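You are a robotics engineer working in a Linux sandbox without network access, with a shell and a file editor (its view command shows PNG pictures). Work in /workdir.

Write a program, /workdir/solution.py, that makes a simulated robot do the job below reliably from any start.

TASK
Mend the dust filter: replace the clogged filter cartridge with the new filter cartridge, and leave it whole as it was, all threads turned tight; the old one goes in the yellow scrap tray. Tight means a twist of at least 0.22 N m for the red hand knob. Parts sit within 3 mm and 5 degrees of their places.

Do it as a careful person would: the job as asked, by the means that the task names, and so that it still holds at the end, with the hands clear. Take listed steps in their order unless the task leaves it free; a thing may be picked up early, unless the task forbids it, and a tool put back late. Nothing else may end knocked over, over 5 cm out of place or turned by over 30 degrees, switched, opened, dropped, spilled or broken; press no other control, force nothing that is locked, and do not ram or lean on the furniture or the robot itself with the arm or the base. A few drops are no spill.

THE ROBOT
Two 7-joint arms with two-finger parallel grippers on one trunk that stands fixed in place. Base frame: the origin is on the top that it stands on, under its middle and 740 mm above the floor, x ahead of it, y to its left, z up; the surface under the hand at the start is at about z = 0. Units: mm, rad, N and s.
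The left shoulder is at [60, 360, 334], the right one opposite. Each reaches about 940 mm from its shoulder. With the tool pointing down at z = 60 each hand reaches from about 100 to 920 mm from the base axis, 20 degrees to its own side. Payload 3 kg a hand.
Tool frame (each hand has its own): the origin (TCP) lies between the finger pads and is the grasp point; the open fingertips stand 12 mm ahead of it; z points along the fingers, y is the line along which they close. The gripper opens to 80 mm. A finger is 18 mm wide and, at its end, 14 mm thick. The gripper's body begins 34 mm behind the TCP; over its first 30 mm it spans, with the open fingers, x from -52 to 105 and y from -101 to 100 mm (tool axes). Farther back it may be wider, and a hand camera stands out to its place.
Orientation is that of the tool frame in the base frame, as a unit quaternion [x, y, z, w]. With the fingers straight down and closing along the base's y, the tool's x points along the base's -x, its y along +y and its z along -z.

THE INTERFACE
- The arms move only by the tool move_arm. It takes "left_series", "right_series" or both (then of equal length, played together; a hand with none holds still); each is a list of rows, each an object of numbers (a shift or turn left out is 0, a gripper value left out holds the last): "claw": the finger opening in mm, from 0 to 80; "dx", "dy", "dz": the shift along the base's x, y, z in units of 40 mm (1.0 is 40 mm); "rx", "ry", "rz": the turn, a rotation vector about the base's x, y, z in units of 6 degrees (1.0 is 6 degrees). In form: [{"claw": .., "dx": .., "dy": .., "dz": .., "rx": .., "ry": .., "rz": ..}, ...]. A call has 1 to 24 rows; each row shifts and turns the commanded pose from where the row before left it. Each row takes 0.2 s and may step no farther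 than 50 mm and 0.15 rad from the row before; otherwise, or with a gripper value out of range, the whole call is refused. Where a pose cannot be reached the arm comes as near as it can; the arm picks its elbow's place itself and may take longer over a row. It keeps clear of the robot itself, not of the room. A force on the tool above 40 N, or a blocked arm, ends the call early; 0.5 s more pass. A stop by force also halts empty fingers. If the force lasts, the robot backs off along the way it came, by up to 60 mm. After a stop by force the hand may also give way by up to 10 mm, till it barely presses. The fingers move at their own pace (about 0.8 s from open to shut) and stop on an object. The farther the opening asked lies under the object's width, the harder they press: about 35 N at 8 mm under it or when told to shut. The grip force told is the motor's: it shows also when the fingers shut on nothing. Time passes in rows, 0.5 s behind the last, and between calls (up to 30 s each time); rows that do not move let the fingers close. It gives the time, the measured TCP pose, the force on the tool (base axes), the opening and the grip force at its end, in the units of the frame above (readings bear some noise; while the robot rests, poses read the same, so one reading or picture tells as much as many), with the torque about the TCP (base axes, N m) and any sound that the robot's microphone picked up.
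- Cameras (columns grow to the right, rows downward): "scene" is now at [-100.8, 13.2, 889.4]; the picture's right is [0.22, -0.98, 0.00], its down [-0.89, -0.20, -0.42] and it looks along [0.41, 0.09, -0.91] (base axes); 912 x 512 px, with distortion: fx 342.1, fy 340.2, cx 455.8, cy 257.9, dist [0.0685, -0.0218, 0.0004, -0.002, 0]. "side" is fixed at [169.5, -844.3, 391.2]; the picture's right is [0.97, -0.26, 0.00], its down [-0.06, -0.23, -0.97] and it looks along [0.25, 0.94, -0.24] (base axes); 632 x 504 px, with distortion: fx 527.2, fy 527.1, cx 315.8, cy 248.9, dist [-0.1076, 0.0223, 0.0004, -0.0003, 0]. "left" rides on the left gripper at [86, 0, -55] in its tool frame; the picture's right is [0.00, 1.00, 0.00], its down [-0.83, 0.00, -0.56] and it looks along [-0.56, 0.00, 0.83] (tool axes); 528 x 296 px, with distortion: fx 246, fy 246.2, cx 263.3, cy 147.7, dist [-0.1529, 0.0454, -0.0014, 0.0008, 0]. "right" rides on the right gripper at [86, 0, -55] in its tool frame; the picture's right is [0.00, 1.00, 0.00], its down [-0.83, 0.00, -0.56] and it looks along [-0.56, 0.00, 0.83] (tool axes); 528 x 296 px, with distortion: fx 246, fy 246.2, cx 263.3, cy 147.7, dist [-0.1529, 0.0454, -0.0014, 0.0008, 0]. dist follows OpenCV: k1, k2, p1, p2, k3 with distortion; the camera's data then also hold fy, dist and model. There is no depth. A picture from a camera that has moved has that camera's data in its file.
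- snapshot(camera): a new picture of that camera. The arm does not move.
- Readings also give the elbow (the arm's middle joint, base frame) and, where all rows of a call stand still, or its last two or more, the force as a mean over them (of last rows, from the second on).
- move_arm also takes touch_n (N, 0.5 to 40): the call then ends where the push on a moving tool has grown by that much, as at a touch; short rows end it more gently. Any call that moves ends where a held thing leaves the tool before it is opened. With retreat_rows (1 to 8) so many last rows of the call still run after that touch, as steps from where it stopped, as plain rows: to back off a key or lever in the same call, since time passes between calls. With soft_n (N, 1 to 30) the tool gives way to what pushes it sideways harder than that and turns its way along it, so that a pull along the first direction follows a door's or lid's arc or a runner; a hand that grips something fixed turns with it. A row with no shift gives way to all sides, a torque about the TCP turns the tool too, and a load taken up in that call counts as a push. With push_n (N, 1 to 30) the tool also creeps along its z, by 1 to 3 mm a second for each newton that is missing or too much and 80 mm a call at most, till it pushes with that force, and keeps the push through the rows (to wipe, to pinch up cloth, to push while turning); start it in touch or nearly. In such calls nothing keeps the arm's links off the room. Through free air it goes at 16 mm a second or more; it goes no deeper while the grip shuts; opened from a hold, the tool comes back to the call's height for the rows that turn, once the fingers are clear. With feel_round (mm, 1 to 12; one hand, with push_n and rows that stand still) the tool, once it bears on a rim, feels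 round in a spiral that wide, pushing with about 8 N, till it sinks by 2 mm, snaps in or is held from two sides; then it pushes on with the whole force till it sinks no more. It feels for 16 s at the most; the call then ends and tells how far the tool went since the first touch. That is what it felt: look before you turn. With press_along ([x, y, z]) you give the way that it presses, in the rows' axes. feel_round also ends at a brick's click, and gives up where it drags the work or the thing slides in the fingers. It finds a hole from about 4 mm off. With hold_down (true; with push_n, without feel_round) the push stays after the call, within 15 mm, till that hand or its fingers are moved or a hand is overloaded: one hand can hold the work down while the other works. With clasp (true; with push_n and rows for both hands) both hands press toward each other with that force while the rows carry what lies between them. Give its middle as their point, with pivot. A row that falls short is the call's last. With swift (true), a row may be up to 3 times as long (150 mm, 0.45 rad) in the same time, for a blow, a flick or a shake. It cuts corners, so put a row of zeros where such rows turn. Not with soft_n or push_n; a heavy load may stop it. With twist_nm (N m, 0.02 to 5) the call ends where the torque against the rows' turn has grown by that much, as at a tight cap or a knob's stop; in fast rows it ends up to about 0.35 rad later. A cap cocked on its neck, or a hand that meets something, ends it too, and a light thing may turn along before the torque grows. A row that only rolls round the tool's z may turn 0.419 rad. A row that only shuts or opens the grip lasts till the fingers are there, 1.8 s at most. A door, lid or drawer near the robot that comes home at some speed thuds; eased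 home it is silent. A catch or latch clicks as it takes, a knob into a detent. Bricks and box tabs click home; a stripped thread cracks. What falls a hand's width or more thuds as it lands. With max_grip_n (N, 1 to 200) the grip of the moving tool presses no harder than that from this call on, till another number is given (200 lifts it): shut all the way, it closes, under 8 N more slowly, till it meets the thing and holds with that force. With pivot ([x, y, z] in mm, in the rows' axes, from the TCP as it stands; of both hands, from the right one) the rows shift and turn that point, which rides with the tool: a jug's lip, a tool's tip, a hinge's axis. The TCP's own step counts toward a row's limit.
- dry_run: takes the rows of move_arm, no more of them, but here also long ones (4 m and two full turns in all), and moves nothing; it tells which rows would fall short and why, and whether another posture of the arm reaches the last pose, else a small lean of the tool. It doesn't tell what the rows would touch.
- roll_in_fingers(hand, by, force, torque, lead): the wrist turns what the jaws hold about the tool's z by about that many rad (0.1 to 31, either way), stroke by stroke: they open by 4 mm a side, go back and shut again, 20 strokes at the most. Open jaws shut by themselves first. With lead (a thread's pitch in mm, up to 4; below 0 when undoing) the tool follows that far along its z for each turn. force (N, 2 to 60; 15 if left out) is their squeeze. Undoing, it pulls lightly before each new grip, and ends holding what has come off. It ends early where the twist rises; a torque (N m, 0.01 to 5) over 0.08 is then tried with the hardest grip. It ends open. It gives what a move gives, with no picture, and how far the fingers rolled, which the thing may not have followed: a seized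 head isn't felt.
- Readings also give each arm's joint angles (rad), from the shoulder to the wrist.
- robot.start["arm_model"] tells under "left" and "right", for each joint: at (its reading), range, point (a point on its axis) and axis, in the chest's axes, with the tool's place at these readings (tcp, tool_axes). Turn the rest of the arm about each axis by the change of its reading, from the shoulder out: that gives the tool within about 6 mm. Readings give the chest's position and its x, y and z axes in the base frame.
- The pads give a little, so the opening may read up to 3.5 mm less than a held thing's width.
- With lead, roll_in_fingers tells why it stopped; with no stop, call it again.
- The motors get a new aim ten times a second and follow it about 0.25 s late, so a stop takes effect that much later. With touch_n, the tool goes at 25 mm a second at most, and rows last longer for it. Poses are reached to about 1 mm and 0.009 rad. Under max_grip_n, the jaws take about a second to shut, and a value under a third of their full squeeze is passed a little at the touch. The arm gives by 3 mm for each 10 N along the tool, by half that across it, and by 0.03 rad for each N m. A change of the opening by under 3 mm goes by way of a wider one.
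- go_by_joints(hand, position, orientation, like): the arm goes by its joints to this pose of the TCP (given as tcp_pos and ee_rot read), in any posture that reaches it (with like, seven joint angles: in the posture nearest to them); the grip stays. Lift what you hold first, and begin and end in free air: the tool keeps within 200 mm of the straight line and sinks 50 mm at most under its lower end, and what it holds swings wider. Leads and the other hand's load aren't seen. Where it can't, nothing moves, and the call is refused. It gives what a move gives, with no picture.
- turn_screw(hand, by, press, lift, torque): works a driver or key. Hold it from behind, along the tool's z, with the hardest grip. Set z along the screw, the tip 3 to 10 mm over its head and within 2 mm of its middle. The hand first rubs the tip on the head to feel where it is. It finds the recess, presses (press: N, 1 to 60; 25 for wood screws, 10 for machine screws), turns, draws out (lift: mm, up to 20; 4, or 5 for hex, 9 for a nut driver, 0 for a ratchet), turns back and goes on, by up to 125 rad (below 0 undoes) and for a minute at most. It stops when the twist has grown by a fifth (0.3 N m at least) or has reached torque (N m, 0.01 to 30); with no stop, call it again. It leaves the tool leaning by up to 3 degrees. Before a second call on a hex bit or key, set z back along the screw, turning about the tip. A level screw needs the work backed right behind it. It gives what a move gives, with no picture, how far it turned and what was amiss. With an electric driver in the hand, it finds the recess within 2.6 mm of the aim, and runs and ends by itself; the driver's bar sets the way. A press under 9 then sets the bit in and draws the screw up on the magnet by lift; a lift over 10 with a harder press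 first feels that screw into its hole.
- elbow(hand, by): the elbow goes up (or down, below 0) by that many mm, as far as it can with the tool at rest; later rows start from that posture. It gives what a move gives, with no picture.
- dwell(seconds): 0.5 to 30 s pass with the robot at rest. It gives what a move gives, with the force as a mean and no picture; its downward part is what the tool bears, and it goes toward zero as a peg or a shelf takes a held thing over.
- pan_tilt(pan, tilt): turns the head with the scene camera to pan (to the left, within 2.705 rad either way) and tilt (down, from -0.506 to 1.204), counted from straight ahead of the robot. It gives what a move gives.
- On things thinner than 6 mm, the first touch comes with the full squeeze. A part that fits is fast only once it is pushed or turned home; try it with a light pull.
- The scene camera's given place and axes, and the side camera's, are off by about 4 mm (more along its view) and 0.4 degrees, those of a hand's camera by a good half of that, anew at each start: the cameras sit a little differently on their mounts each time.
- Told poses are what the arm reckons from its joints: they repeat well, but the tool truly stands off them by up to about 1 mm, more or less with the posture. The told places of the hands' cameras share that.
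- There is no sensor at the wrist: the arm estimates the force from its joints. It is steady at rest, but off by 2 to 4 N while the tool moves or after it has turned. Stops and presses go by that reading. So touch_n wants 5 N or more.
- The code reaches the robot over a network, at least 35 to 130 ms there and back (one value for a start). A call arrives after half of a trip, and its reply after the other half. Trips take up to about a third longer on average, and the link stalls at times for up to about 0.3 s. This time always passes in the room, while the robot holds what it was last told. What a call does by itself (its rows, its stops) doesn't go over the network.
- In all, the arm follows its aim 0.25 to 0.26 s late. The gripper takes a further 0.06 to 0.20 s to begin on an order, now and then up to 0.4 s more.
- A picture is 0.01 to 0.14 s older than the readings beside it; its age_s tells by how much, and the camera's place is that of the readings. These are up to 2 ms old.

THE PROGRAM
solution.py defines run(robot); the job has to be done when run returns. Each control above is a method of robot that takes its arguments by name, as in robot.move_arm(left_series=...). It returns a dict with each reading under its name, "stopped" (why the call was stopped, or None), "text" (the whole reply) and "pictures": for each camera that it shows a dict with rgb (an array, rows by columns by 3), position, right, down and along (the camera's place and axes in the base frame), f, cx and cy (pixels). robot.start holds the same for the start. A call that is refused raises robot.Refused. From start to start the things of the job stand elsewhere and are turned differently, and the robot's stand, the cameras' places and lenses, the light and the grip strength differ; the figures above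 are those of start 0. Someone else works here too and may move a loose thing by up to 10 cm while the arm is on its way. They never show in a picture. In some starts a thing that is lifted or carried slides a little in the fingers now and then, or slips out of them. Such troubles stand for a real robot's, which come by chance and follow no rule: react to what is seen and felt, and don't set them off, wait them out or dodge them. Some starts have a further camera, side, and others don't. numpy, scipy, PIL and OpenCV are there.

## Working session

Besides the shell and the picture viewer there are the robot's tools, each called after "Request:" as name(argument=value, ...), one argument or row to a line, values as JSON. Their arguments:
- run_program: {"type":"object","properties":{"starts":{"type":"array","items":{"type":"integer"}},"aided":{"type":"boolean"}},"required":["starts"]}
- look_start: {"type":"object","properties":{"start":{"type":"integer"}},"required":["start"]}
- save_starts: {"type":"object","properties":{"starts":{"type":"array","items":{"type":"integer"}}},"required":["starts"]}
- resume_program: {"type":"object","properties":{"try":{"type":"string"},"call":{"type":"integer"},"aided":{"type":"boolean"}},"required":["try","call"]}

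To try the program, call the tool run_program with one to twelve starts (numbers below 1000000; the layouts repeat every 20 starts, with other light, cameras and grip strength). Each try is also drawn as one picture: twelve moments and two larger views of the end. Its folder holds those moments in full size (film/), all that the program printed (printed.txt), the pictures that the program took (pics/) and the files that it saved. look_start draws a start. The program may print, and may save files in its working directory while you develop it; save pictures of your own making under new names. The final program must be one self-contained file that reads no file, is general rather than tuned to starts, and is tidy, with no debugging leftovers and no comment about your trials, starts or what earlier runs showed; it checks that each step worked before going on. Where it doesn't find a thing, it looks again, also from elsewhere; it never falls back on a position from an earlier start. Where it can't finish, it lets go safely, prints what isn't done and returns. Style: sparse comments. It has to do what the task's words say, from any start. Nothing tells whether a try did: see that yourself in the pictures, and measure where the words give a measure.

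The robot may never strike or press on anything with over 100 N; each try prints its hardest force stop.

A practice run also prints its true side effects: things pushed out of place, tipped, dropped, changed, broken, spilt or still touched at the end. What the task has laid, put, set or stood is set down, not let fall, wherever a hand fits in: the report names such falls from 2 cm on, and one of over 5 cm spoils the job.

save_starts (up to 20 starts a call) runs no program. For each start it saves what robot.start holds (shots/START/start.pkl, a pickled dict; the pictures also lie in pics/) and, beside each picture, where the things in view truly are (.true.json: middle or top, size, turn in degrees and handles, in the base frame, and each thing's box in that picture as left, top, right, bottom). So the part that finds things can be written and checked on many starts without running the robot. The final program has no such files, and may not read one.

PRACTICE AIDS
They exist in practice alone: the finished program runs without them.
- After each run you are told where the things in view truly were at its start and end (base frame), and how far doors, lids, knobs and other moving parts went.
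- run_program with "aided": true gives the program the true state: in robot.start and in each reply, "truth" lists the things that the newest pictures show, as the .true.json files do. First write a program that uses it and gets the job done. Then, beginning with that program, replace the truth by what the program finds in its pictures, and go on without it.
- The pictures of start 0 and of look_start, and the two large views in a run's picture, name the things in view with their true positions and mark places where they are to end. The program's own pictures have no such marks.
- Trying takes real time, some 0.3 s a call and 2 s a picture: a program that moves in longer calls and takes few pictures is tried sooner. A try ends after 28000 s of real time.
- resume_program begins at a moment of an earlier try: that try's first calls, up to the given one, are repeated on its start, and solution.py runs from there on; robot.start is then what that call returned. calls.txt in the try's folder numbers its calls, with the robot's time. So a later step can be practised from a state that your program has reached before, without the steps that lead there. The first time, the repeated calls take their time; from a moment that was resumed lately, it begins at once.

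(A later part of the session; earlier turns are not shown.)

```bash
cd /workdir; ls; ls src dev runs; wc -l src/*.py; cat src/a_base.py src/b_arm.py src/c_cam.py
```

```text
dev
pics
runs
shots
solution.py
src
start0
v
dev:
base.py
build.py
cam.py
e1.py
e10.py
e11.py
e12.py
e2.py
e3.py
e4.py
e5.py
e6.py
e7.py
e8.py
e9.py
kin.py
sheet.py
t1.py
t2.py
tplan.py

runs:
002_start0
003_start0
004_start0
005_start0
006_start0
007_start0
008_start0
009_start0
010_start0
011_start0
012_start0
013_start0
014_start0
015_start0
016_start0
017_start0
018_start1
018_start6
019_start1
019_start10
019_start12
019_start3
020_start20
020_start22
020_start24
020_start25
020_start27
020_start28
020_start29
020_start30
020_start31
020_start33
020_start34
020_start38

src:
a_base.py
b_arm.py
c_cam.py
dbg.py
e_plan.py
f_job.py
stub.py
   94 src/a_base.py
  183 src/b_arm.py
   38 src/c_cam.py
   15 src/dbg.py
  109 src/e_plan.py
  313 src/f_job.py
   63 src/stub.py
  815 total
"""Change the cartridge of the dust filter.

Lengths are in mm and angles in degrees. A tool pose is (x, y, z, yaw, lean): the fingers close
along a level line, and the hand leans from upright toward the bearing yaw, camera uppermost.
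"""
import math
import pickle, traceback  # DBG

import cv2
import numpy as np
from scipy.optimize import least_squares, minimize
from scipy.spatial.transform import Rotation

UP = np.array([0.0, 0.0, 1.0])
PITCH = 1.25
ROD_TOP = 165.0
TRAVEL_HEIGHT = 300.0
TRAY_SIZE = np.array([150.0, 140.0])
TRAY_FLOOR, TRAY_RIM = 4.0, 35.0


class Failure(Exception):
    """The job can't go on."""


class Retry(Exception):
    """A step went wrong in a way that a fresh look may mend."""


class Part:
    """A loose part: its measures, and where it was last seen (foot, axis, spin of the lobes)."""

    def __init__(self, name, radius, height, grip, width, seat, lean, balls):
        self.name, self.radius, self.height = name, radius, height
        self.grip, self.width, self.seat, self.lean = grip, width, seat, lean
        self.balls = np.array(balls, float)
        self.foot, self.axis, self.spin = None, UP, 0.0
        self.mounted = False

    def spheres(self, foot=None, axis=None):
        foot = self.foot if foot is None else foot
        axis = self.axis if axis is None else axis
        return np.c_[foot + self.balls[:, :1] * axis, self.balls[:, 1]]

    @property
    def slant(self):
        return math.degrees(math.acos(np.clip(self.axis[2], -1, 1)))


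def make_parts():
    cartridge = (28, 75, 64, 55, 40, 55, [(18, 32), (38, 30), (57, 32)])
    return (Part('knob', 22, 24, 16, 41, 148, 0, [(14, 23)]),
            Part('bowl', 40, 108, 108, 39.6, 40, 30, [(22, 44), (62, 44), (96, 23)]),
            Part('clogged cartridge', *cartridge), Part('new cartridge', *cartridge))


def unit_vector(v):
    v = np.asarray(v, float)
    return v / np.linalg.norm(v, axis=-1, keepdims=True)


def heading(angle):
    a = np.radians(angle)
    return np.stack([np.cos(a), np.sin(a), np.zeros_like(a)], -1)


def bearing(v):
    return np.degrees(np.arctan2(v[..., 1], v[..., 0]))


def wrap(angle, period=360.0):
    return (angle + period / 2) % period - period / 2


def tool_axes(pose):
    pose = np.asarray(pose, float)
    out, lean = heading(pose[..., 3]), np.radians(pose[..., 4:5])
    return np.stack([np.sin(lean) * UP - np.cos(lean) * out, heading(pose[..., 3] + 90),
                     -np.sin(lean) * out - np.cos(lean) * UP], -1)


def raised(pose, by):
    return np.asarray(pose, float) + [0, 0, by, 0, 0]


def at_height(pose, z):
    return raised(pose, z - pose[2])


def chain(a, b, radius):
    count = max(2, math.ceil(np.linalg.norm(np.subtract(a, b)) / radius) + 1)
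    return np.c_[np.linspace(a, b, count), np.full(count, float(radius))]


class Arm:
    """Kinematics of one arm, for many poses at once."""

    BODY = np.array([(0, y, -62, 32) for y in (-72, -36, 0, 36, 72)]
                    + [(-25, 0, -62, 28), (86, 0, -58, 25), (60, 0, -95, 25),
                       (0, 0, -120, 48), (0, 0, -170, 52), (0, 0, -230, 58)], float)

    def __init__(self, name, start):
        model = start['arm_model'][name]
        chest, frame = np.array(start['chest position']), np.array(start['chest axes'])
        self.name = name
        self.home = np.array(model['at'])
        self.low, self.high = np.array(model['range']).T
        self.low[5] = -0.3  # short of the wrist's flip
        self.points = np.array(model['point']) @ frame + chest
        self.axes = unit_vector(np.array(model['axis']) @ frame)
        self.tcp = np.array(model['tcp']) @ frame + chest
        self.tool = (np.array(model['tool_axes']) @ frame).T
        self.shoulder = self.points[1]
        self.side = np.sign(self.shoulder[1])

    def forward(self, q):
        turn, shift = np.tile(np.eye(3), (len(q), 1, 1)), np.zeros((len(q), 3))
        points, axes = [], []
        for i, (point, axis) in enumerate(zip(self.points, self.axes)):
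            points.append(turn @ point + shift)
            axes.append(turn @ axis)
            turn = turn @ Rotation.from_rotvec(np.outer(q[:, i] - self.home[i], axis)).as_matrix()
            shift = points[-1] - turn @ point
        return turn @ self.tcp + shift, turn @ self.tool, np.stack(points, 1), np.stack(axes, 1)

    def solve(self, poses):
        """Elbow-up joint angles for the poses, and how far (rad) each stays inside the limits."""
        poses = np.atleast_2d(poses)
        goal = tool_axes(poses)
        wrist = poses[:, :3] - 230 * goal[:, :, 2]
        swing = bearing(wrist - self.shoulder) - bearing(self.tcp - self.shoulder)
        roll = poses[:, 3] - (bearing(self.tool[:, 1]) - 90) - swing
        q = np.tile(self.home, (len(poses), 1))
        q[:, 0] += np.radians(swing) * self.axes[0, 2]
        q[:, 6] += np.radians(roll) * self.axes[6, 2]
        for _ in range(30):
            q = np.clip(q, self.low, self.high)
            tcp, axes, points, joints = self.forward(q)
            twist = Rotation.from_matrix(goal @ axes.transpose(0, 2, 1)).as_rotvec()
            error = np.c_[(poses[:, :3] - tcp) / 300, twist]
            jac_t = np.concatenate([np.cross(joints, tcp[:, None] - points) / 300, joints], 2)
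            jac = jac_t.transpose(0, 2, 1)
            inverse = jac_t @ np.linalg.inv(jac @ jac_t + 1e-3 * np.eye(6))
            wish = np.zeros_like(q)
            wish[:, 2] = -0.3 * q[:, 2]
            step = wish + (inverse @ (error[..., None] - jac @ wish[..., None]))[..., 0]
            q = q + step * np.minimum(1, 0.35 / (np.abs(step).max(1, keepdims=True) + 1e-9))
        margin = np.minimum(q - self.low, self.high - q).min(1)
        return q, np.where(np.linalg.norm(error, axis=1) < 0.01, margin, -1.0)

    def hand_spheres(self, tcp, axes, gap):
        fingers = [(0, s * (gap / 2 + 7 + wide), z, 9 + wide)
                   for s in (-1, 1) for z, wide in ((3, 0), (-10, 2), (-24, 4))]
        local = np.vstack([self.BODY, fingers])
        centres = tcp[:, None] + local[:, :3] @ axes.transpose(0, 2, 1)
        return np.dstack([centres, np.broadcast_to(local[:, 3], centres.shape[:2])])

    def spheres(self, q, gap):
        """Spheres that cover the arm from the elbow on."""
        tcp, axes, points, _ = self.forward(np.atleast_2d(q))
        share = np.linspace(0, 1, 6)[:, None]
        centres = points[:, 3:4] * (1 - share) + points[:, 4:5] * share
        forearm = np.dstack([centres, np.full(centres.shape[:2], 68.0)])
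        return np.concatenate([self.hand_spheres(tcp, axes, gap), forearm], 1)


class Hand:
    """Moves one arm and keeps its readings."""

    def __init__(self, robot, name):
        self.robot, self.name = robot, name
        self.arm = Arm(name, robot.start)
        self.camera_error = np.zeros(6)
        self.aim = np.zeros(5)
        self.note(robot.start)
        self.aim_here()
        self.rest = np.array([330, 380 * self.arm.side, 400, 0, 34])
        self.rest_spheres = self.arm.spheres(self.arm.solve(self.rest)[0], 80)[0]
        self.load = None
        self.barred = []

    def note(self, reply):
        def read(key):
            return np.array(reply[f'{self.name}_{key}'], float)
        self.axes = Rotation.from_quat(read('ee_rot')).as_matrix()
        yaw = self.aim[3] + wrap(bearing(self.axes[:, 1]) - 90 - self.aim[3])
        lean = math.degrees(math.atan2(-self.axes[:, 2] @ heading(yaw), -self.axes[2, 2]))
        self.pose = np.r_[read('tcp_pos'), yaw, lean]
        self.joints, self.force = read('joint angles'), read('wrist_force')
        self.gap, self.twist = float(read('finger_gap')), read('ft_torque')[2]
        self.time = reply['time']  # DBG

    def aim_here(self):
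        self.aim, self.aim_axes = self.pose.copy(), self.axes

    def rows(self, goal, step):
        """Rows along the straight way from the last aim to the goal."""
        change = goal - self.aim
        pure_roll = (np.allclose(self.aim_axes[:, 2], -UP, atol=1e-3)
                     and np.allclose(change[[0, 1, 4]], 0) and abs(change[2]) < 1.5)
        turn = math.hypot(change[3], change[4]) / (23 if pure_roll else 7.5)
        count = max(1, math.ceil(np.linalg.norm(change[:3]) / step), math.ceil(turn))
        axes = tool_axes(np.linspace(self.aim, goal, count + 1))
        axes[0] = self.aim_axes
        turns = Rotation.from_matrix(axes[1:] @ axes[:-1].transpose(0, 2, 1)).as_rotvec(degrees=True)
        self.aim, self.aim_axes = goal, axes[-1]
        return [dict(zip(('dx', 'dy', 'dz', 'rx', 'ry', 'rz'), map(float, np.r_[change[:3] / count / 40, w / 6])))
                for w in turns]

    def play(self, rows, **options):
        """Run rows. False if they were stopped or the load was lost."""
        for i in range(0, len(rows), 24):
            reply = self.robot.move_arm(**{f'{self.name}_series': rows[i:i + 24]}, **options)
            self.note(reply)
            log(self, reply, options)  # DBG
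            if reply['stopped'] or self.lost_load():
                self.aim_here()
                return False
        return True

    def lost_load(self):
        return self.load is not None and abs(self.gap - self.load) > 5

    def move(self, *goals, step=45, claw=None, still=0, **options):
        rows = [row for goal in goals for row in self.rows(np.array(goal, float), step)]
        if claw is not None:
            rows[0]['claw'] = float(claw)
        return self.play(rows + [{}] * still, **options)

    def go(self, *goals, **options):
        """Move through free air, and insist on getting there."""
        done = self.move(*goals, **options)
        if self.lost_load():
            raise Retry('the part slipped out of the fingers')
        miss = np.abs(self.pose - goals[-1])
        if not done or miss[:3].max() > 6 or miss[3:].max() > 4:
            self.aim_here()
            if done:
                self.barred.append(goals[-1])
            raise Retry(f'the {self.name} hand did not get through')
        miss = self.pose[:3] - self.aim[:3]
        self.aim = self.aim + np.r_[miss - np.clip(miss, -1, 1), 0, 0]

    def settle(self, goal):
        """Take out the arm's small standing error at the goal."""
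        for _ in range(4):
            miss = goal[:3] - self.pose[:3]
            if np.linalg.norm(miss[:2]) < 0.5 and abs(miss[2]) < 1.2:
                break
            self.go(self.aim + np.r_[miss / 2, 0, 0])

    def grip(self, opening, **options):
        self.load = None
        self.play([{'claw': float(opening)}], **options)

    def swing(self, goal, joints):
        """Go to the goal joint by joint, into the given posture. False if that is refused."""
        try:
            reply = self.robot.go_by_joints(
                hand=self.name, position=goal[:3].tolist(), like=joints.tolist(),
                orientation=Rotation.from_matrix(tool_axes(goal)).as_quat().tolist())
        except self.robot.Refused as why:  # DBGAS
            print('   refused', why)  # DBG
            return False
        self.aim = goal.copy()
        self.note(reply)
        self.aim_here()
        log(self, reply, {'swing': np.round(self.joints - joints, 1).tolist()})  # DBG
        return True

    def look(self):
        """A picture from the hand's camera, with the camera's mounting error taken out."""
        picture = snapshot(self.robot, self.name, self)  # DBG
        picture = self.robot.snapshot(camera=self.name)['pictures'][self.name]  # FINAL
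        return Camera(picture, self.pose[:3], self.axes, self.gap).corrected(self.camera_error)


class Camera:
    """A picture with its lens and pose; for a hand's camera also the tool's pose."""

    def __init__(self, picture, tcp=None, tool=None, gap=None):
        self.picture, self.tcp, self.tool, self.gap = picture, tcp, tool, gap
        self.rgb = np.asarray(picture['rgb'])
        self.origin = np.array(picture['position'], float)
        self.frame = np.array([picture['right'], picture['down'], picture['along']], float)
        self.focal = np.array([picture['f'], picture.get('fy', picture['f'])], float)
        self.centre = np.array([picture['cx'], picture['cy']], float)
        self.dist = np.array(picture.get('dist', [0] * 5), float)

    def corrected(self, error):
        """The same picture, with the camera shifted (mm) and turned (degrees) in its own axes."""
        other = Camera(self.picture, self.tcp, self.tool, self.gap)
        other.origin = other.origin + error[:3] @ other.frame
        other.frame = Rotation.from_rotvec(error[3:], degrees=True).as_matrix() @ other.frame
        return other

    def pixels(self, points):
        q = (points - self.origin) @ self.frame.T
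        depth = np.maximum(q[..., 2], 1.0)
        x, y = np.clip(q[..., 0] / depth, -2, 2), np.clip(q[..., 1] / depth, -2, 2)
        k1, k2, p1, p2, k3 = self.dist
        r = np.minimum(x * x + y * y, 3.0)
        gain = 1 + r * (k1 + r * (k2 + r * k3))
        bent = [x * gain + 2 * p1 * x * y + p2 * (r + 2 * x * x), y * gain + p1 * (r + 2 * y * y) + 2 * p2 * x * y]
        return np.stack(bent, -1) * self.focal + self.centre

    def on_level(self, pixels, z):
        """Where the rays through the pixels meet the level z."""
        lens = np.array([[self.focal[0], 0, self.centre[0]], [0, self.focal[1], self.centre[1]], [0, 0, 1]])
        flat = cv2.undistortPointsIter(np.array(pixels, float).reshape(-1, 1, 2), lens, self.dist,
                                       None, None, (3, 30, 1e-8)).reshape(-1, 2)
        rays = np.c_[flat, np.ones(len(flat))] @ self.frame
        return self.origin + rays * ((z - self.origin[2]) / np.minimum(rays[:, 2], -1e-3))[:, None]
```

```bash
cd /workdir; cat src/e_plan.py src/f_job.py
```

```text
class Bench:
    """What stands where, and the choice of poses and ways that keep clear of it."""

    def __init__(self, hands):
        self.hands = hands
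        self.parts = make_parts()
        self.unit = None
        self.tray = None

    def tray_corners(self):
        along, across = heading(self.tray[2]), heading(self.tray[2] + 90)
        return np.array([np.r_[self.tray[:2], 0] + (a * TRAY_SIZE[0] * along + b * TRAY_SIZE[1] * across) / 2
                         for a, b in ((1, 1), (-1, 1), (-1, -1), (1, -1))])

    def in_tray(self, point, margin=0.0):
        offset = np.asarray(point)[..., :2] - self.tray[:2]
        local = np.abs(offset @ np.array([heading(self.tray[2])[:2], heading(self.tray[2] + 90)[:2]]).T)
        return np.all(local < TRAY_SIZE / 2 + margin, -1)

    def obstacles(self, hand, skip=None, at_unit=False):
        """Spheres round everything but the hand's own arm, the part `skip` and, if so, the unit's axis."""
        u = self.unit
        found = [[(0, 0, 22, 52), (45, 0, 75, 35)], chain((0, 0, 80), (-105, 0, 880), 32)]
        for s in (-1, 1):
            hose = u + np.array([(0, 0, 22), (0, s * 100, 22), (35, s * 135, 20), (135, s * 135, 12)])
            found += [chain(a, b, 16) for a, b in zip(hose, hose[1:])]
            found += [chain(u + (s * 42, -55, 0), u + (s * 42, 55, 0), 9),
                      chain(u + (-42, s * 55, 0), u + (42, s * 55, 0), 9)]
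        found.append(np.c_[u + 28 * heading(np.arange(0, 360, 30)) + 22 * UP, np.full(12, 22)])
        corners = self.tray_corners() + (TRAY_RIM - 12) * UP
        found += [chain(a, b, 12) for a, b in zip(corners, np.roll(corners, 1, 0))]
        for other in self.hands:
            found.append(chain(other.arm.shoulder * (0.7, 1, 0.1), other.arm.shoulder, 90))
            if other is not hand:
                found += [other.rest_spheres + (0, 0, 0, 20), [(*other.arm.shoulder, 155)]]
        if not at_unit:
            found.append(chain(u + 45 * UP, u + (ROD_TOP - 6) * UP, 8))
        found += [p.spheres() for p in self.parts
                  if p is not skip and p.foot is not None and not (at_unit and p.mounted)]
        return np.vstack(found)

    def clearance(self, spheres, obstacles, table=True):
        """Least room (mm) round each set of spheres: to obstacles, leaflet, walls and table."""
        centres, radii = spheres[..., :3], spheres[..., 3]
        squares = (centres ** 2).sum(-1)[..., None] - 2 * centres @ obstacles[:, :3].T + (obstacles[:, :3] ** 2).sum(1)
        room = (np.sqrt(np.maximum(squares, 0)) - obstacles[:, 3]).min(-1)
        x, y, z = np.moveaxis(centres - self.unit, -1, 0)
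        leaflet = np.maximum((140 + 0.72 * z - x) / 1.23, z - 265)
        room = np.minimum.reduce([room, leaflet, 390 - x, 600 - y])
        if table:
            room = np.minimum(room, np.where(z > radii, 3 * (z - radii) + 20 + radii, z))
        return (room - radii).min(-1)

    def rate(self, hand, point, lean, obstacles, yaws=None, gap=80):
        """Poses of the hand round a point, and how good each is (below 0: no good)."""
        if yaws is None:
            yaws = bearing(point - hand.arm.shoulder) + np.arange(-210, 211, 10.0)
        poses = np.c_[np.tile(point, (len(yaws), 1)), yaws, np.full(len(yaws), float(lean))]
        over = poses.copy()
        over[:, 2] = TRAVEL_HEIGHT
        q, margin = hand.arm.solve(np.vstack([poses, over]))
        room = self.clearance(hand.arm.spheres(q, gap), obstacles).reshape(2, -1).min(0)
        margin = np.minimum(margin, 2.0 - np.abs(q[:, 4])).reshape(2, -1).min(0)
        ease = np.minimum(np.minimum(room / 45, margin / 0.55), 1)
        for spot in hand.barred:
            margin[(np.linalg.norm(poses[:, :2] - spot[:2], axis=1) < 50) & (np.abs(poses[:, 3] - spot[3]) < 25)] = -1
        stretch = max(np.linalg.norm((point - hand.arm.shoulder)[:2]) - 450, 0)
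        score = (ease + 0.002 * np.minimum(room, 80) + 0.1 * margin) / (1 + stretch / 350)
        return poses, np.where((room > 2) & (margin > 0.1), score, -1.0)

    def route(self, hand, part, start, end):
        """The lowest clear way for the held part, as poses from above start to above end."""
        at_unit = min(np.linalg.norm((p[:3] - self.unit)[:2]) for p in (start, end)) < 12
        obstacles = self.obstacles(hand, part, at_unit)
        shoulder = hand.arm.shoulder
        count = 2 + int(max(np.linalg.norm((end - start)[:2]) / 28, abs(end[3] - start[3]) / 7))
        way = np.linspace(start, end, count)
        reach = np.linspace(*(np.linalg.norm((p[:3] - shoulder)[:2]) for p in (start, end)), count)
        swing = np.linspace(*(bearing(p[:3] - shoulder) for p in (start, end)), count)
        way[:, :2] = (shoulder + reach[:, None] * heading(swing))[:, :2]
        lowest = max(start[2] + 15, end[2] + 15, ROD_TOP + 14 + part.grip if at_unit else 0)
        best = None
        for height in np.arange(lowest, TRAVEL_HEIGHT + 40, 15):
            way[:, 2] = height
            q, margin = hand.arm.solve(way)
            load = np.array([part.spheres(p[:3] - part.grip * UP, UP) for p in way])
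            room = np.minimum(self.clearance(hand.arm.spheres(q, part.width), obstacles),
                              self.clearance(load, obstacles, table=False)).min()
            if room > 18:
                return way
            if best is None or room > best[0]:
                best = room, way.copy()
        if best[0] < 0:
            raise Retry('there is no clear way')
        return best[1]

    def free_spots(self, part, hand, near, keep_clear=()):
        """Places on the table where the part could stand, the best first."""
        x, y = np.meshgrid(np.arange(-260, 130, 20.0), np.arange(-380, 381, 20.0))
        spots = self.unit + np.c_[x.ravel(), y.ravel(), np.zeros(x.size)]
        reach = np.linalg.norm((spots - hand.arm.shoulder)[:, :2], axis=1)
        least = max(340 - 200 * math.sin(math.radians(part.lean)), 210)
        spots = spots[(reach > least) & (reach < 640) & (spots[:, 0] > 40) & ~self.in_tray(spots)]
        obstacles = np.vstack([self.obstacles(hand, part), *keep_clear])
        room = self.clearance(np.array([part.spheres(s, UP) for s in spots]), obstacles, table=False)
        cost = np.linalg.norm((spots - near)[:, :2], axis=1) - 5 * np.minimum(room, 60)
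        return [spots[i] for i in np.argsort(cost) if room[i] > 10]


class Job:
    def __init__(self, robot):
        self.robot = robot
        self.left, self.right = Hand(robot, 'left'), Hand(robot, 'right')
        self.hands = (self.right, self.left)
        self.bench = Bench(self.hands)
        self.knob, self.bowl, self.old, self.new = self.bench.parts
        self.turner, self.stroke_yaw = None, 0.0
        self.holding = None

    def steps(self):
        return [('find the filter, the tray and the new cartridge', self.survey),
                ('take the knob off', self.take_knob_off),
                ('take the bowl off', lambda: self.set_aside(self.bowl)),
                ('put the clogged cartridge in the tray', self.scrap_old),
                ('fit the new cartridge', lambda: self.fit(self.new)),
                ('put the bowl back', lambda: self.fit(self.bowl)),
                ('screw the knob on and tighten it', self.put_knob_on),
                ('clear the hands', self.withdraw)]

    # Moving about

    def travel(self, hand, goal):
        """Bring the empty hand to the goal, by way of the travel height unless it is close by."""
        change = np.abs(goal - hand.pose)
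        if change[:2].max() > 45 or change[3] > 100 or change[4] > 2:
            if hand.pose[2] < TRAVEL_HEIGHT - 5:
                hand.go(at_height(hand.aim, TRAVEL_HEIGHT))
            over = at_height(goal, max(goal[2], TRAVEL_HEIGHT))
            joints = hand.arm.solve(over)[0][0]
            sweep = hand.arm.spheres(np.linspace(hand.joints, joints, 20), 80)
            clear = self.bench.clearance(sweep, self.bench.obstacles(hand)).min() > 10
            if not (clear and hand.swing(over, joints)):
                hand.go(over)
        elif goal[2] > hand.pose[2]:
            hand.go(at_height(hand.aim, goal[2]))
        hand.go(at_height(goal, hand.aim[2]), goal, step=35, claw=80)

    def take_turn(self, hand):
        for other in self.hands:
            if other is not hand and np.abs(other.pose - other.rest).max() > 15:
                self.travel(other, other.rest)

    def withdraw(self):
        self.take_turn(None)

    # Choosing grasps

    def grasps(self, part, hand, lean):
        obstacles = self.bench.obstacles(hand, part, part.mounted)
        point = part.foot + part.grip * UP
        yaws = None
        if part is self.knob:
            radial = bearing(point - hand.arm.shoulder)
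            yaws = radial + wrap(part.spin - radial, 36) + np.arange(-216, 217, 36.0)
        return self.bench.rate(hand, point, lean, obstacles, yaws)

    def plan(self, part, place, hands, leans, end_yaw=None):
        """The best hand, grasp and end pose to stand the part at the place, or None."""
        best = (0, None)
        at_unit = np.linalg.norm((place - self.bench.unit)[:2]) < 12
        for hand in hands:
            obstacles = self.bench.obstacles(hand, part, at_unit)
            for lean in leans:
                starts, first = self.grasps(part, hand, lean)
                ends, second = self.bench.rate(hand, place + part.grip * UP, lean, obstacles, end_yaw)
                both = np.minimum.outer(first, second)
                score = np.where(both > 0, 2 * both + np.add.outer(first, second)
                                 - np.abs(np.subtract.outer(starts[:, 3], ends[:, 3])) / 900, -1)
                score = np.where(both > 0, np.maximum(score, 0.01), -1)
                i, j = np.unravel_index(score.argmax(), score.shape)
                if score[i, j] > best[0]:
                    best = score[i, j], (hand, starts[i], ends[j])
        print('  plan', part.name, round(best[0], 2), best[1] and (best[1][0].name, np.round(best[1][1]).tolist(), np.round(best[1][2]).tolist()))  # DBG
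        return best[1]

    def room_needed(self):
        """Spheres round the hands as they will stand to change the cartridge."""
        needed = []
        foot, self.bowl.foot = self.bowl.foot, None
        tray = np.r_[self.bench.tray[:2], TRAY_FLOOR]
        for part, place in ((self.old, tray), (self.new, self.bench.unit + self.new.seat * UP)):
            plan = part.foot is not None and part.slant < 8 and self.plan(part, place, self.hands, [part.lean])
            if plan:
                arm = plan[0].arm
                needed += list(arm.spheres(arm.solve(np.array(plan[1:]))[0], 80))
        self.bowl.foot = foot
        return needed

    def parking(self, part, hand, lean, near, yaw):
        """A pose that stands the part on a free spot, from which it can be fitted later."""
        keep_clear = self.room_needed() if part is self.bowl and not self.new.mounted else []
        taker = self.turner if part in (self.knob, self.bowl) else hand
        obstacles = self.bench.obstacles(hand, part)
        best = (0, None)
        for rank, spot in enumerate(self.bench.free_spots(part, taker, near, keep_clear)[:40]):
            poses, score = self.bench.rate(hand, spot + part.grip * UP, lean, obstacles)
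            score = np.where(score > 0, score + 0.2 - np.abs(poses[:, 3] - yaw) / 2000, -1)
            if score.max() > best[0]:
                best = score.max(), poses[score.argmax()]
            if best[0] > 1.0 - 0.015 * rank:
                break
        if best[1] is None:
            raise Failure(f'there is no room to set the {part.name} down')
        print('  parking', part.name, round(best[0], 2), np.round(best[1]).tolist())  # DBG
        return best[1]

    # Picking and placing

    def approach(self, part, choose):
        """Stand the hand over the part, looking till the part is where the plan takes it to be."""
        for _ in range(5):
            hand, pose, *rest = choose()
            self.take_turn(hand)
            view = raised(pose, 30 if part.lean == 0 else 50)
            view[:3] -= 25 * tool_axes(pose)[:, 2]
            self.travel(hand, view)
            before = part.foot.copy()
            DBG['tag'] = 'approach ' + part.name  # DBG
            self.locate(part, hand)
            if np.linalg.norm(part.foot - before) < 12:
                pose[:3] = part.foot + part.grip * UP
                if part is self.knob:
                    pose[3] += wrap(part.spin - pose[3], 36)
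                return hand, pose, *rest
        raise Retry(f'the {part.name} keeps moving')

    def grasp(self, part, hand, pose):
        hand.go(at_height(pose, hand.aim[2]), raised(pose, 30), step=25)
        if not hand.move(pose, touch_n=10):
            raise Retry(f'the fingers met something on the way to the {part.name}')
        hand.settle(pose)
        hand.grip(0)
        if abs(hand.gap - part.width) > 4:
            raise Retry(f'the fingers missed the {part.name}')
        self.hold(part, hand)

    def hold(self, part, hand):
        hand.load, self.holding = hand.gap, (part, hand)

    def carry(self, part, hand, end):
        """Lift the held part and bring it over the end pose."""
        way = self.bench.route(hand, part, hand.aim, end)
        hand.go(way[0], step=18)
        part.mounted = False
        hand.go(*way[1:])

    def lower(self, hand, end):
        """Lower the load till it touches; returns how far above the end pose that was."""
        if hand.aim[2] > end[2] + 26:
            hand.go(raised(end, 25), step=20)
        touched = not hand.move(raised(end, -10), touch_n=7)
        if hand.lost_load():
            raise Retry('the part slipped out of the fingers')
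        return hand.pose[2] - end[2] if touched else -10.0

    def release(self, part, hand):
        part.foot, part.axis = hand.pose[:3] - part.grip * UP, UP
        hand.grip(80)
        self.holding = None
        hand.go(raised(hand.aim, 45), step=20)

    def put_down(self, part, hand, end, floor=0.0):
        start_yaw = hand.pose[3]
        self.carry(part, hand, end)
        DBG['tag'] = 'held ' + part.name; hand.look()  # DBG
        height = self.lower(hand, end)
        if height > 20:
            raise Retry(f'something is under the {part.name}')
        self.release(part, hand)
        part.foot[2] = floor
        part.spin += end[3] - start_yaw

    def set_aside(self, part):
        def choose():
            options = [(score.max(), hand, poses[score.argmax()])
                       for hand in ([self.turner] if part.mounted else self.hands)
                       for lean in ([part.lean] if part.mounted else (0, 30, 55))
                       for poses, score in [self.grasps(part, hand, lean)]]
            score, hand, pose = max(options, key=lambda option: option[0])
            if score < 0:
                raise Failure(f'no hand gets at the {part.name}')
            return hand, pose

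        hand, pose = self.approach(part, choose)
        end = self.parking(part, hand, pose[4], part.foot, pose[3])
        self.grasp(part, hand, pose)
        DBG['tag'] = 'gripped ' + part.name; hand.look()  # DBG
        self.put_down(part, hand, end)

    def fetch(self, part, place, hands, end_yaw=None):
        """Take the part up so that it can be stood at the place; returns the hand and the end pose."""
        def choose():
            plan = self.plan(part, place, hands, [part.lean], end_yaw)
            if plan is None:
                self.set_aside(part)
                raise Retry(f'the {part.name} had to be moved first')
            return plan

        hand, pose, end = self.approach(part, choose)
        self.grasp(part, hand, pose)
        return hand, end

    def scrap_old(self):
        old = self.old
        hand, end = self.fetch(old, np.r_[self.bench.tray[:2], TRAY_FLOOR], self.hands)
        DBG['tag'] = 'gripped ' + old.name; hand.look()  # DBG
        self.put_down(old, hand, end, TRAY_FLOOR)
        DBG['tag'] = 'released ' + old.name; hand.look()  # DBG

    def over_rod(self, part, end_yaw=None):
        """Fetch the part and line it up over the rod; returns the hand and the pose that seats it."""
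        place = self.bench.unit + part.seat * UP
        hand, end = self.fetch(part, place, self.hands if part is self.new else [self.turner], end_yaw)
        DBG['tag'] = 'gripped ' + part.name; hand.look()  # DBG
        self.carry(part, hand, end)
        hand.settle(at_height(end, hand.aim[2]))
        DBG['tag'] = 'held ' + part.name; hand.look()  # DBG
        return hand, at_height(hand.aim, end[2])

    def fit(self, part):
        hand, end = self.over_rod(part)
        touched = not hand.move(raised(end, -10), touch_n=8)
        if hand.lost_load():
            raise Retry('the part slipped out of the fingers')
        print('  seat', part.name, touched, hand.pose[2] - end[2])  # DBG
        if hand.pose[2] > end[2] + 16:
            raise Retry(f'the {part.name} did not go home')
        self.release(part, hand)
        part.foot, part.mounted = self.bench.unit + part.seat * UP, True
        DBG['tag'] = 'released ' + part.name; hand.look()  # DBG

    # The knob

    def choose_turner(self):
        """The hand, and its yaw, with the widest room for a half turn over the knob."""
        best = 0
        for hand in self.hands:
            obstacles = self.bench.obstacles(hand, None, True)
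            poses, score = self.bench.rate(hand, self.bench.unit + (self.knob.seat + self.knob.grip) * UP, 0, obstacles)
            good = poses[score > 0.3, 3]
            if len(good) and np.ptp(good) > max(best + 30, 215):
                best, self.turner, self.stroke_yaw = np.ptp(good), hand, (good.min() + good.max()) / 2 - 90
        if self.turner is None:
            raise Failure('no hand can turn the knob')

    def take_knob_off(self):
        knob, hand = self.knob, self.turner
        self.take_turn(hand)
        self.calibrate()
        pose = np.r_[knob.foot + knob.grip * UP, self.stroke_yaw + wrap(knob.spin - self.stroke_yaw, 36), 0]
        self.travel(hand, raised(pose, 40))
        self.grasp(knob, hand, pose)
        DBG['tag'] = 'gripped knob'; hand.look()  # DBG
        for stroke in range(24):
            top, before = hand.aim + (0, 0, PITCH / 2, 180, 0), hand.pose[2]
            hand.move(top, raised(top, 4))
            if hand.lost_load():
                raise Retry('the knob slipped out of the fingers')
            if hand.pose[2] > before + 3:
                break
            hand.load = self.holding = None
            hand.play(hand.rows(top, 45) + [{'claw': 62.0}] + hand.rows(top - (0, 0, 0, 180, 0), 45) + [{'claw': 0.0}])
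            self.hold(knob, hand)
        else:
            raise Failure('the knob does not come off')
        print('  strokes', stroke + 1)  # DBG
        knob.spin = hand.pose[3]
        self.put_down(knob, hand, self.parking(knob, hand, 0, self.bench.unit, hand.pose[3] - 90))

    def put_knob_on(self):
        knob = self.knob
        hand, end = self.over_rod(knob, [self.stroke_yaw + 180])
        hand.move(end, touch_n=6)
        print('  knob touch', hand.pose)  # DBG
        if hand.lost_load():
            raise Retry('the knob slipped out of the fingers')
        start = np.r_[end[:2], hand.pose[2] - 2, end[3:]]
        hand.move(start)
        hand.move(start + (0, 0, -PITCH / 2, -180, 0))
        before = hand.pose[2]
        hand.move(raised(hand.aim, 6))
        print('  pull', hand.pose[2] - before)  # DBG
        hand.move(raised(hand.aim, -4))
        self.holding = hand.load = None
        knob.mounted = True
        for stroke in range(22):
            twist = hand.twist
            hand.grip(62)
            print('  stroke', stroke, twist, hand.twist)  # DBG
            top = hand.aim + (0, 0, 0, 180, 0)
            hand.move(top)
            DBG['tag'] = 'stroke knob'; hand.look()  # DBG
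            t = DBG['last']['red hand knob']; print('  truth', t['yaw'], t['foot_top_z'], t['tilt'])  # DBG
            off = wrap(t['yaw'] - hand.pose[3], 36)  # DBG
            if t['foot_top_z'][0] < 148.5 and stroke > 3 and abs(wrap(t['yaw'] - last_yaw + 180)) > 10: break  # DBG
            last_yaw = t['yaw']  # DBG
            hand.grip(0, max_grip_n=15)
            hand.move(at_height(top + (0, 0, 0, -180, 0), max(top[2] - PITCH / 2, knob.seat + knob.grip)))
        hand.move(hand.aim + (0, 0, 0, off + 18, 0))
        hand.grip(0, max_grip_n=200)
        base, gap = hand.twist, hand.gap
        for _ in range(8):
            hand.move(hand.aim - (0, 0, 0, 4, 0), still=2)
            if hand.twist - base > 0.55:
                break
        twist = hand.twist
        hand.grip(80)
        print('  final twist', twist - hand.twist)  # DBG
        DBG['tag'] = 'tight knob'; hand.look()  # DBG
        t = DBG['last']['red hand knob']; print('  truth', t['yaw'], t['foot_top_z'], t['tilt'])  # DBG
```

```bash
cd /workdir; cat src/dbg.py src/stub.py dev/build.py dev/sheet.py; nproc; free -g
```

```text
DBG = {'n': 0, 'truth': {}}  # DBG
def log(hand, reply, options):  # DBG
    extra = [l for l in reply['text'].split('\n') if not l.startswith(('left_', 'right_', 'left j', 'right j', 'chest', 'head', 'time', 'stopped'))]  # DBG
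    print('   ', hand.name[0], reply['time'], np.round(hand.pose, 1).tolist(), 'e', np.round(hand.pose - hand.aim, 1).tolist(), 'F', hand.force.tolist(), 'T', hand.twist, 'g', hand.gap, 'q', np.round(hand.joints, 1).tolist(), options or '', (reply['stopped'] or '')[:60], extra or '')  # DBG
def snapshot(robot, name, hand=None):  # DBG
    reply = robot.snapshot(camera=name)  # DBG
    picture = reply['pictures'][name]  # DBG
    DBG['n'] += 1  # DBG
    truth = reply.get('truth') or []  # DBG
    DBG['last'] = {t['name']: t for t in truth}  # DBG
    DBG['truth'].update(DBG['last'])  # DBG
    state = None if hand is None else (hand.pose, hand.axes, hand.gap, hand.camera_error)  # DBG
    pickle.dump(dict(picture, state=state, truth=truth, tag=DBG.get('tag'), cam=name), open('s%03d.pkl' % DBG['n'], 'wb'))  # DBG
    print('    pic', DBG['n'], name, DBG.get('tag'))  # DBG
    return picture  # DBG
NAMES = {'knob': 'red hand knob', 'bowl': 'filter bowl', 'clogged cartridge': 'clogged filter cartridge', 'new cartridge': 'new filter cartridge'}
def survey(self):
    T = DBG['truth']; T.update({t['name']: t for t in self.robot.start['truth']})
    rows = {h.name + '_series': h.rows(np.array([330, 200 * h.arm.side, 400, 0, 34.]), 45) for h in self.hands}
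    n = max(map(len, rows.values()))
    reply = self.robot.move_arm(**{k: v + [{}] * (n - len(v)) for k, v in rows.items()})
    DBG['tag'] = 'survey'
    for h in self.hands:
        h.note(reply); log(h, reply, {}); h.look()
    snapshot(self.robot, 'scene')
    b = self.bench
    b.unit = np.r_[T['filter bowl']['centre'][:2], 0.]
    t = T.get('tray') or T['yellow scrap tray']; b.tray = np.r_[(t.get('top') or t['centre'])[:2], t['yaw']]
    for p in (self.knob, self.bowl, self.old): p.foot, p.mounted = b.unit + p.seat * UP, True
    self.new.foot = np.r_[T['new filter cartridge']['centre'][:2], 0.]
    self.knob.spin = T['red hand knob']['yaw']
    self.choose_turner()
    print('turner', self.turner.name, self.stroke_yaw)
def calibrate(self):
    h = self.turner
    DBG['tag'] = 'calib'
    for dz, dy in ((70, 180), (35, 90), (35, 0)):
        self.travel(h, np.r_[self.knob.foot + (18 + dz) * UP, self.stroke_yaw + dy, 0]); h.look()
def locate(self, part, hand):
    hand.look()
    t = DBG['truth'][NAMES[part.name]]
    print('  truth', {k: v for k, v in t.items() if k not in ('box', 'size')})
    if t['tilt'] > 8: raise Failure('fallen')
    if not part.mounted:
        part.foot = np.r_[t['centre'][:2], t['foot_top_z'][0]].astype(float); part.spin = t['yaw']
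        if part is self.knob: part.foot[:2] += 1.0 * heading(t['yaw'] + 180.)[:2]
Job.survey, Job.calibrate, Job.locate = survey, calibrate, locate
def run(robot):
    job = Job(robot)
    for name, step in job.steps():
        for attempt in range(5):
            print('STEP', name, attempt, job.right.time, job.left.time)
            try:
                step(); break
            except Retry as why:
                print('RETRY', why)
                part, hand = job.holding or (None, None)
                if part is None or not hand.lost_load(): return
                print('SLIP', part.name, np.round(hand.pose).tolist())
                DBG['tag'] = 'slipped ' + part.name; hand.look()
                job.holding = None; hand.grip(80)
                job.travel(hand, np.array([330, 200 * hand.arm.side, 400, 0, 34.])); hand.look(); snapshot(robot, 'scene')
                t = DBG['truth'][NAMES[part.name]]; print('LANDED', {k: v for k, v in t.items() if k not in ('box', 'size')})
                part.mounted = np.linalg.norm(np.array(t['centre'][:2]) - job.bench.unit[:2]) < 5
                part.foot = np.r_[t['centre'][:2], t['foot_top_z'][0]].astype(float); part.spin = t['yaw']
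                if t['tilt'] > 8:
                    for h in job.hands:
                        poses, score = job.bench.rate(h, np.r_[part.foot[:2], 170.], 34, job.bench.obstacles(h))
                        if score.max() > 0.5:
                            job.take_turn(h); good = poses[score > 0.5]
                            for p in (good[0], good[len(good) // 2], good[-1]): job.travel(h, p); h.look()
                            break
                    return
                if not part.mounted and name.startswith('take'): break
                if part.mounted and name.startswith(('fit', 'put the bowl')): break
            except Exception:
                print(traceback.format_exc()); return
    print('DONE', job.right.time)
import sys,glob,re
mode=sys.argv[1] if len(sys.argv)>1 else 'dev'
out=sys.argv[2] if len(sys.argv)>2 else '/workdir/solution.py'
fs=sorted(f for f in glob.glob('/workdir/src/[a-z]_*.py'))
if mode!='final': fs.append('/workdir/src/dbg.py')
if mode=='stub': fs.append('/workdir/src/stub.py')
fs+=sys.argv[3:]
L=[]
for f in fs:
    for l in open(f):
        s=l.rstrip('\n')
        if mode=='final':
            if s.endswith('# DBG'): continue
            if s.endswith('# DBGAS'): s=re.sub(r' as \w+:  # DBGAS',':',s)
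            s=s.replace('  # FINAL','')
        elif s.endswith('# FINAL'): continue
        L.append(s)
open(out,'w').write('\n'.join(L).rstrip()+'\n')
import sys, pickle, glob, cv2, numpy as np
def load(f):
    if f.endswith('.pkl'): return pickle.load(open(f,'rb'))['rgb'][:,:,::-1].copy()
    return cv2.imread(f)
def sheet(files, out, cols=3, scale=1.0, crop=None):
    ims=[]
    for f in files:
        im=load(f) if isinstance(f,str) else f
        if crop: im=im[crop[1]:crop[3],crop[0]:crop[2]]
        im=cv2.resize(im,None,fx=scale,fy=scale,interpolation=cv2.INTER_CUBIC if scale>1 else cv2.INTER_AREA)
        if isinstance(f,str): cv2.putText(im,'/'.join(f.split('/')[-3:])[-34:],(3,12),0,0.4,(0,255,255),1)
        ims.append(im)
    h=max(i.shape[0] for i in ims); w=max(i.shape[1] for i in ims)
    rows=(len(ims)+cols-1)//cols
    W=np.zeros((rows*h,cols*w,3),np.uint8)
    for k,i in enumerate(ims): W[(k//cols)*h:(k//cols)*h+i.shape[0],(k%cols)*w:(k%cols)*w+i.shape[1]]=i
    cv2.imwrite(out,W)
if __name__=='__main__':
    sheet(sys.argv[4:], sys.argv[1], int(sys.argv[2]), float(sys.argv[3]))
2
               total        used        free      shared  buff/cache   available
Mem:               3           0           3           0           0           3
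Swap:              0           0           0
```

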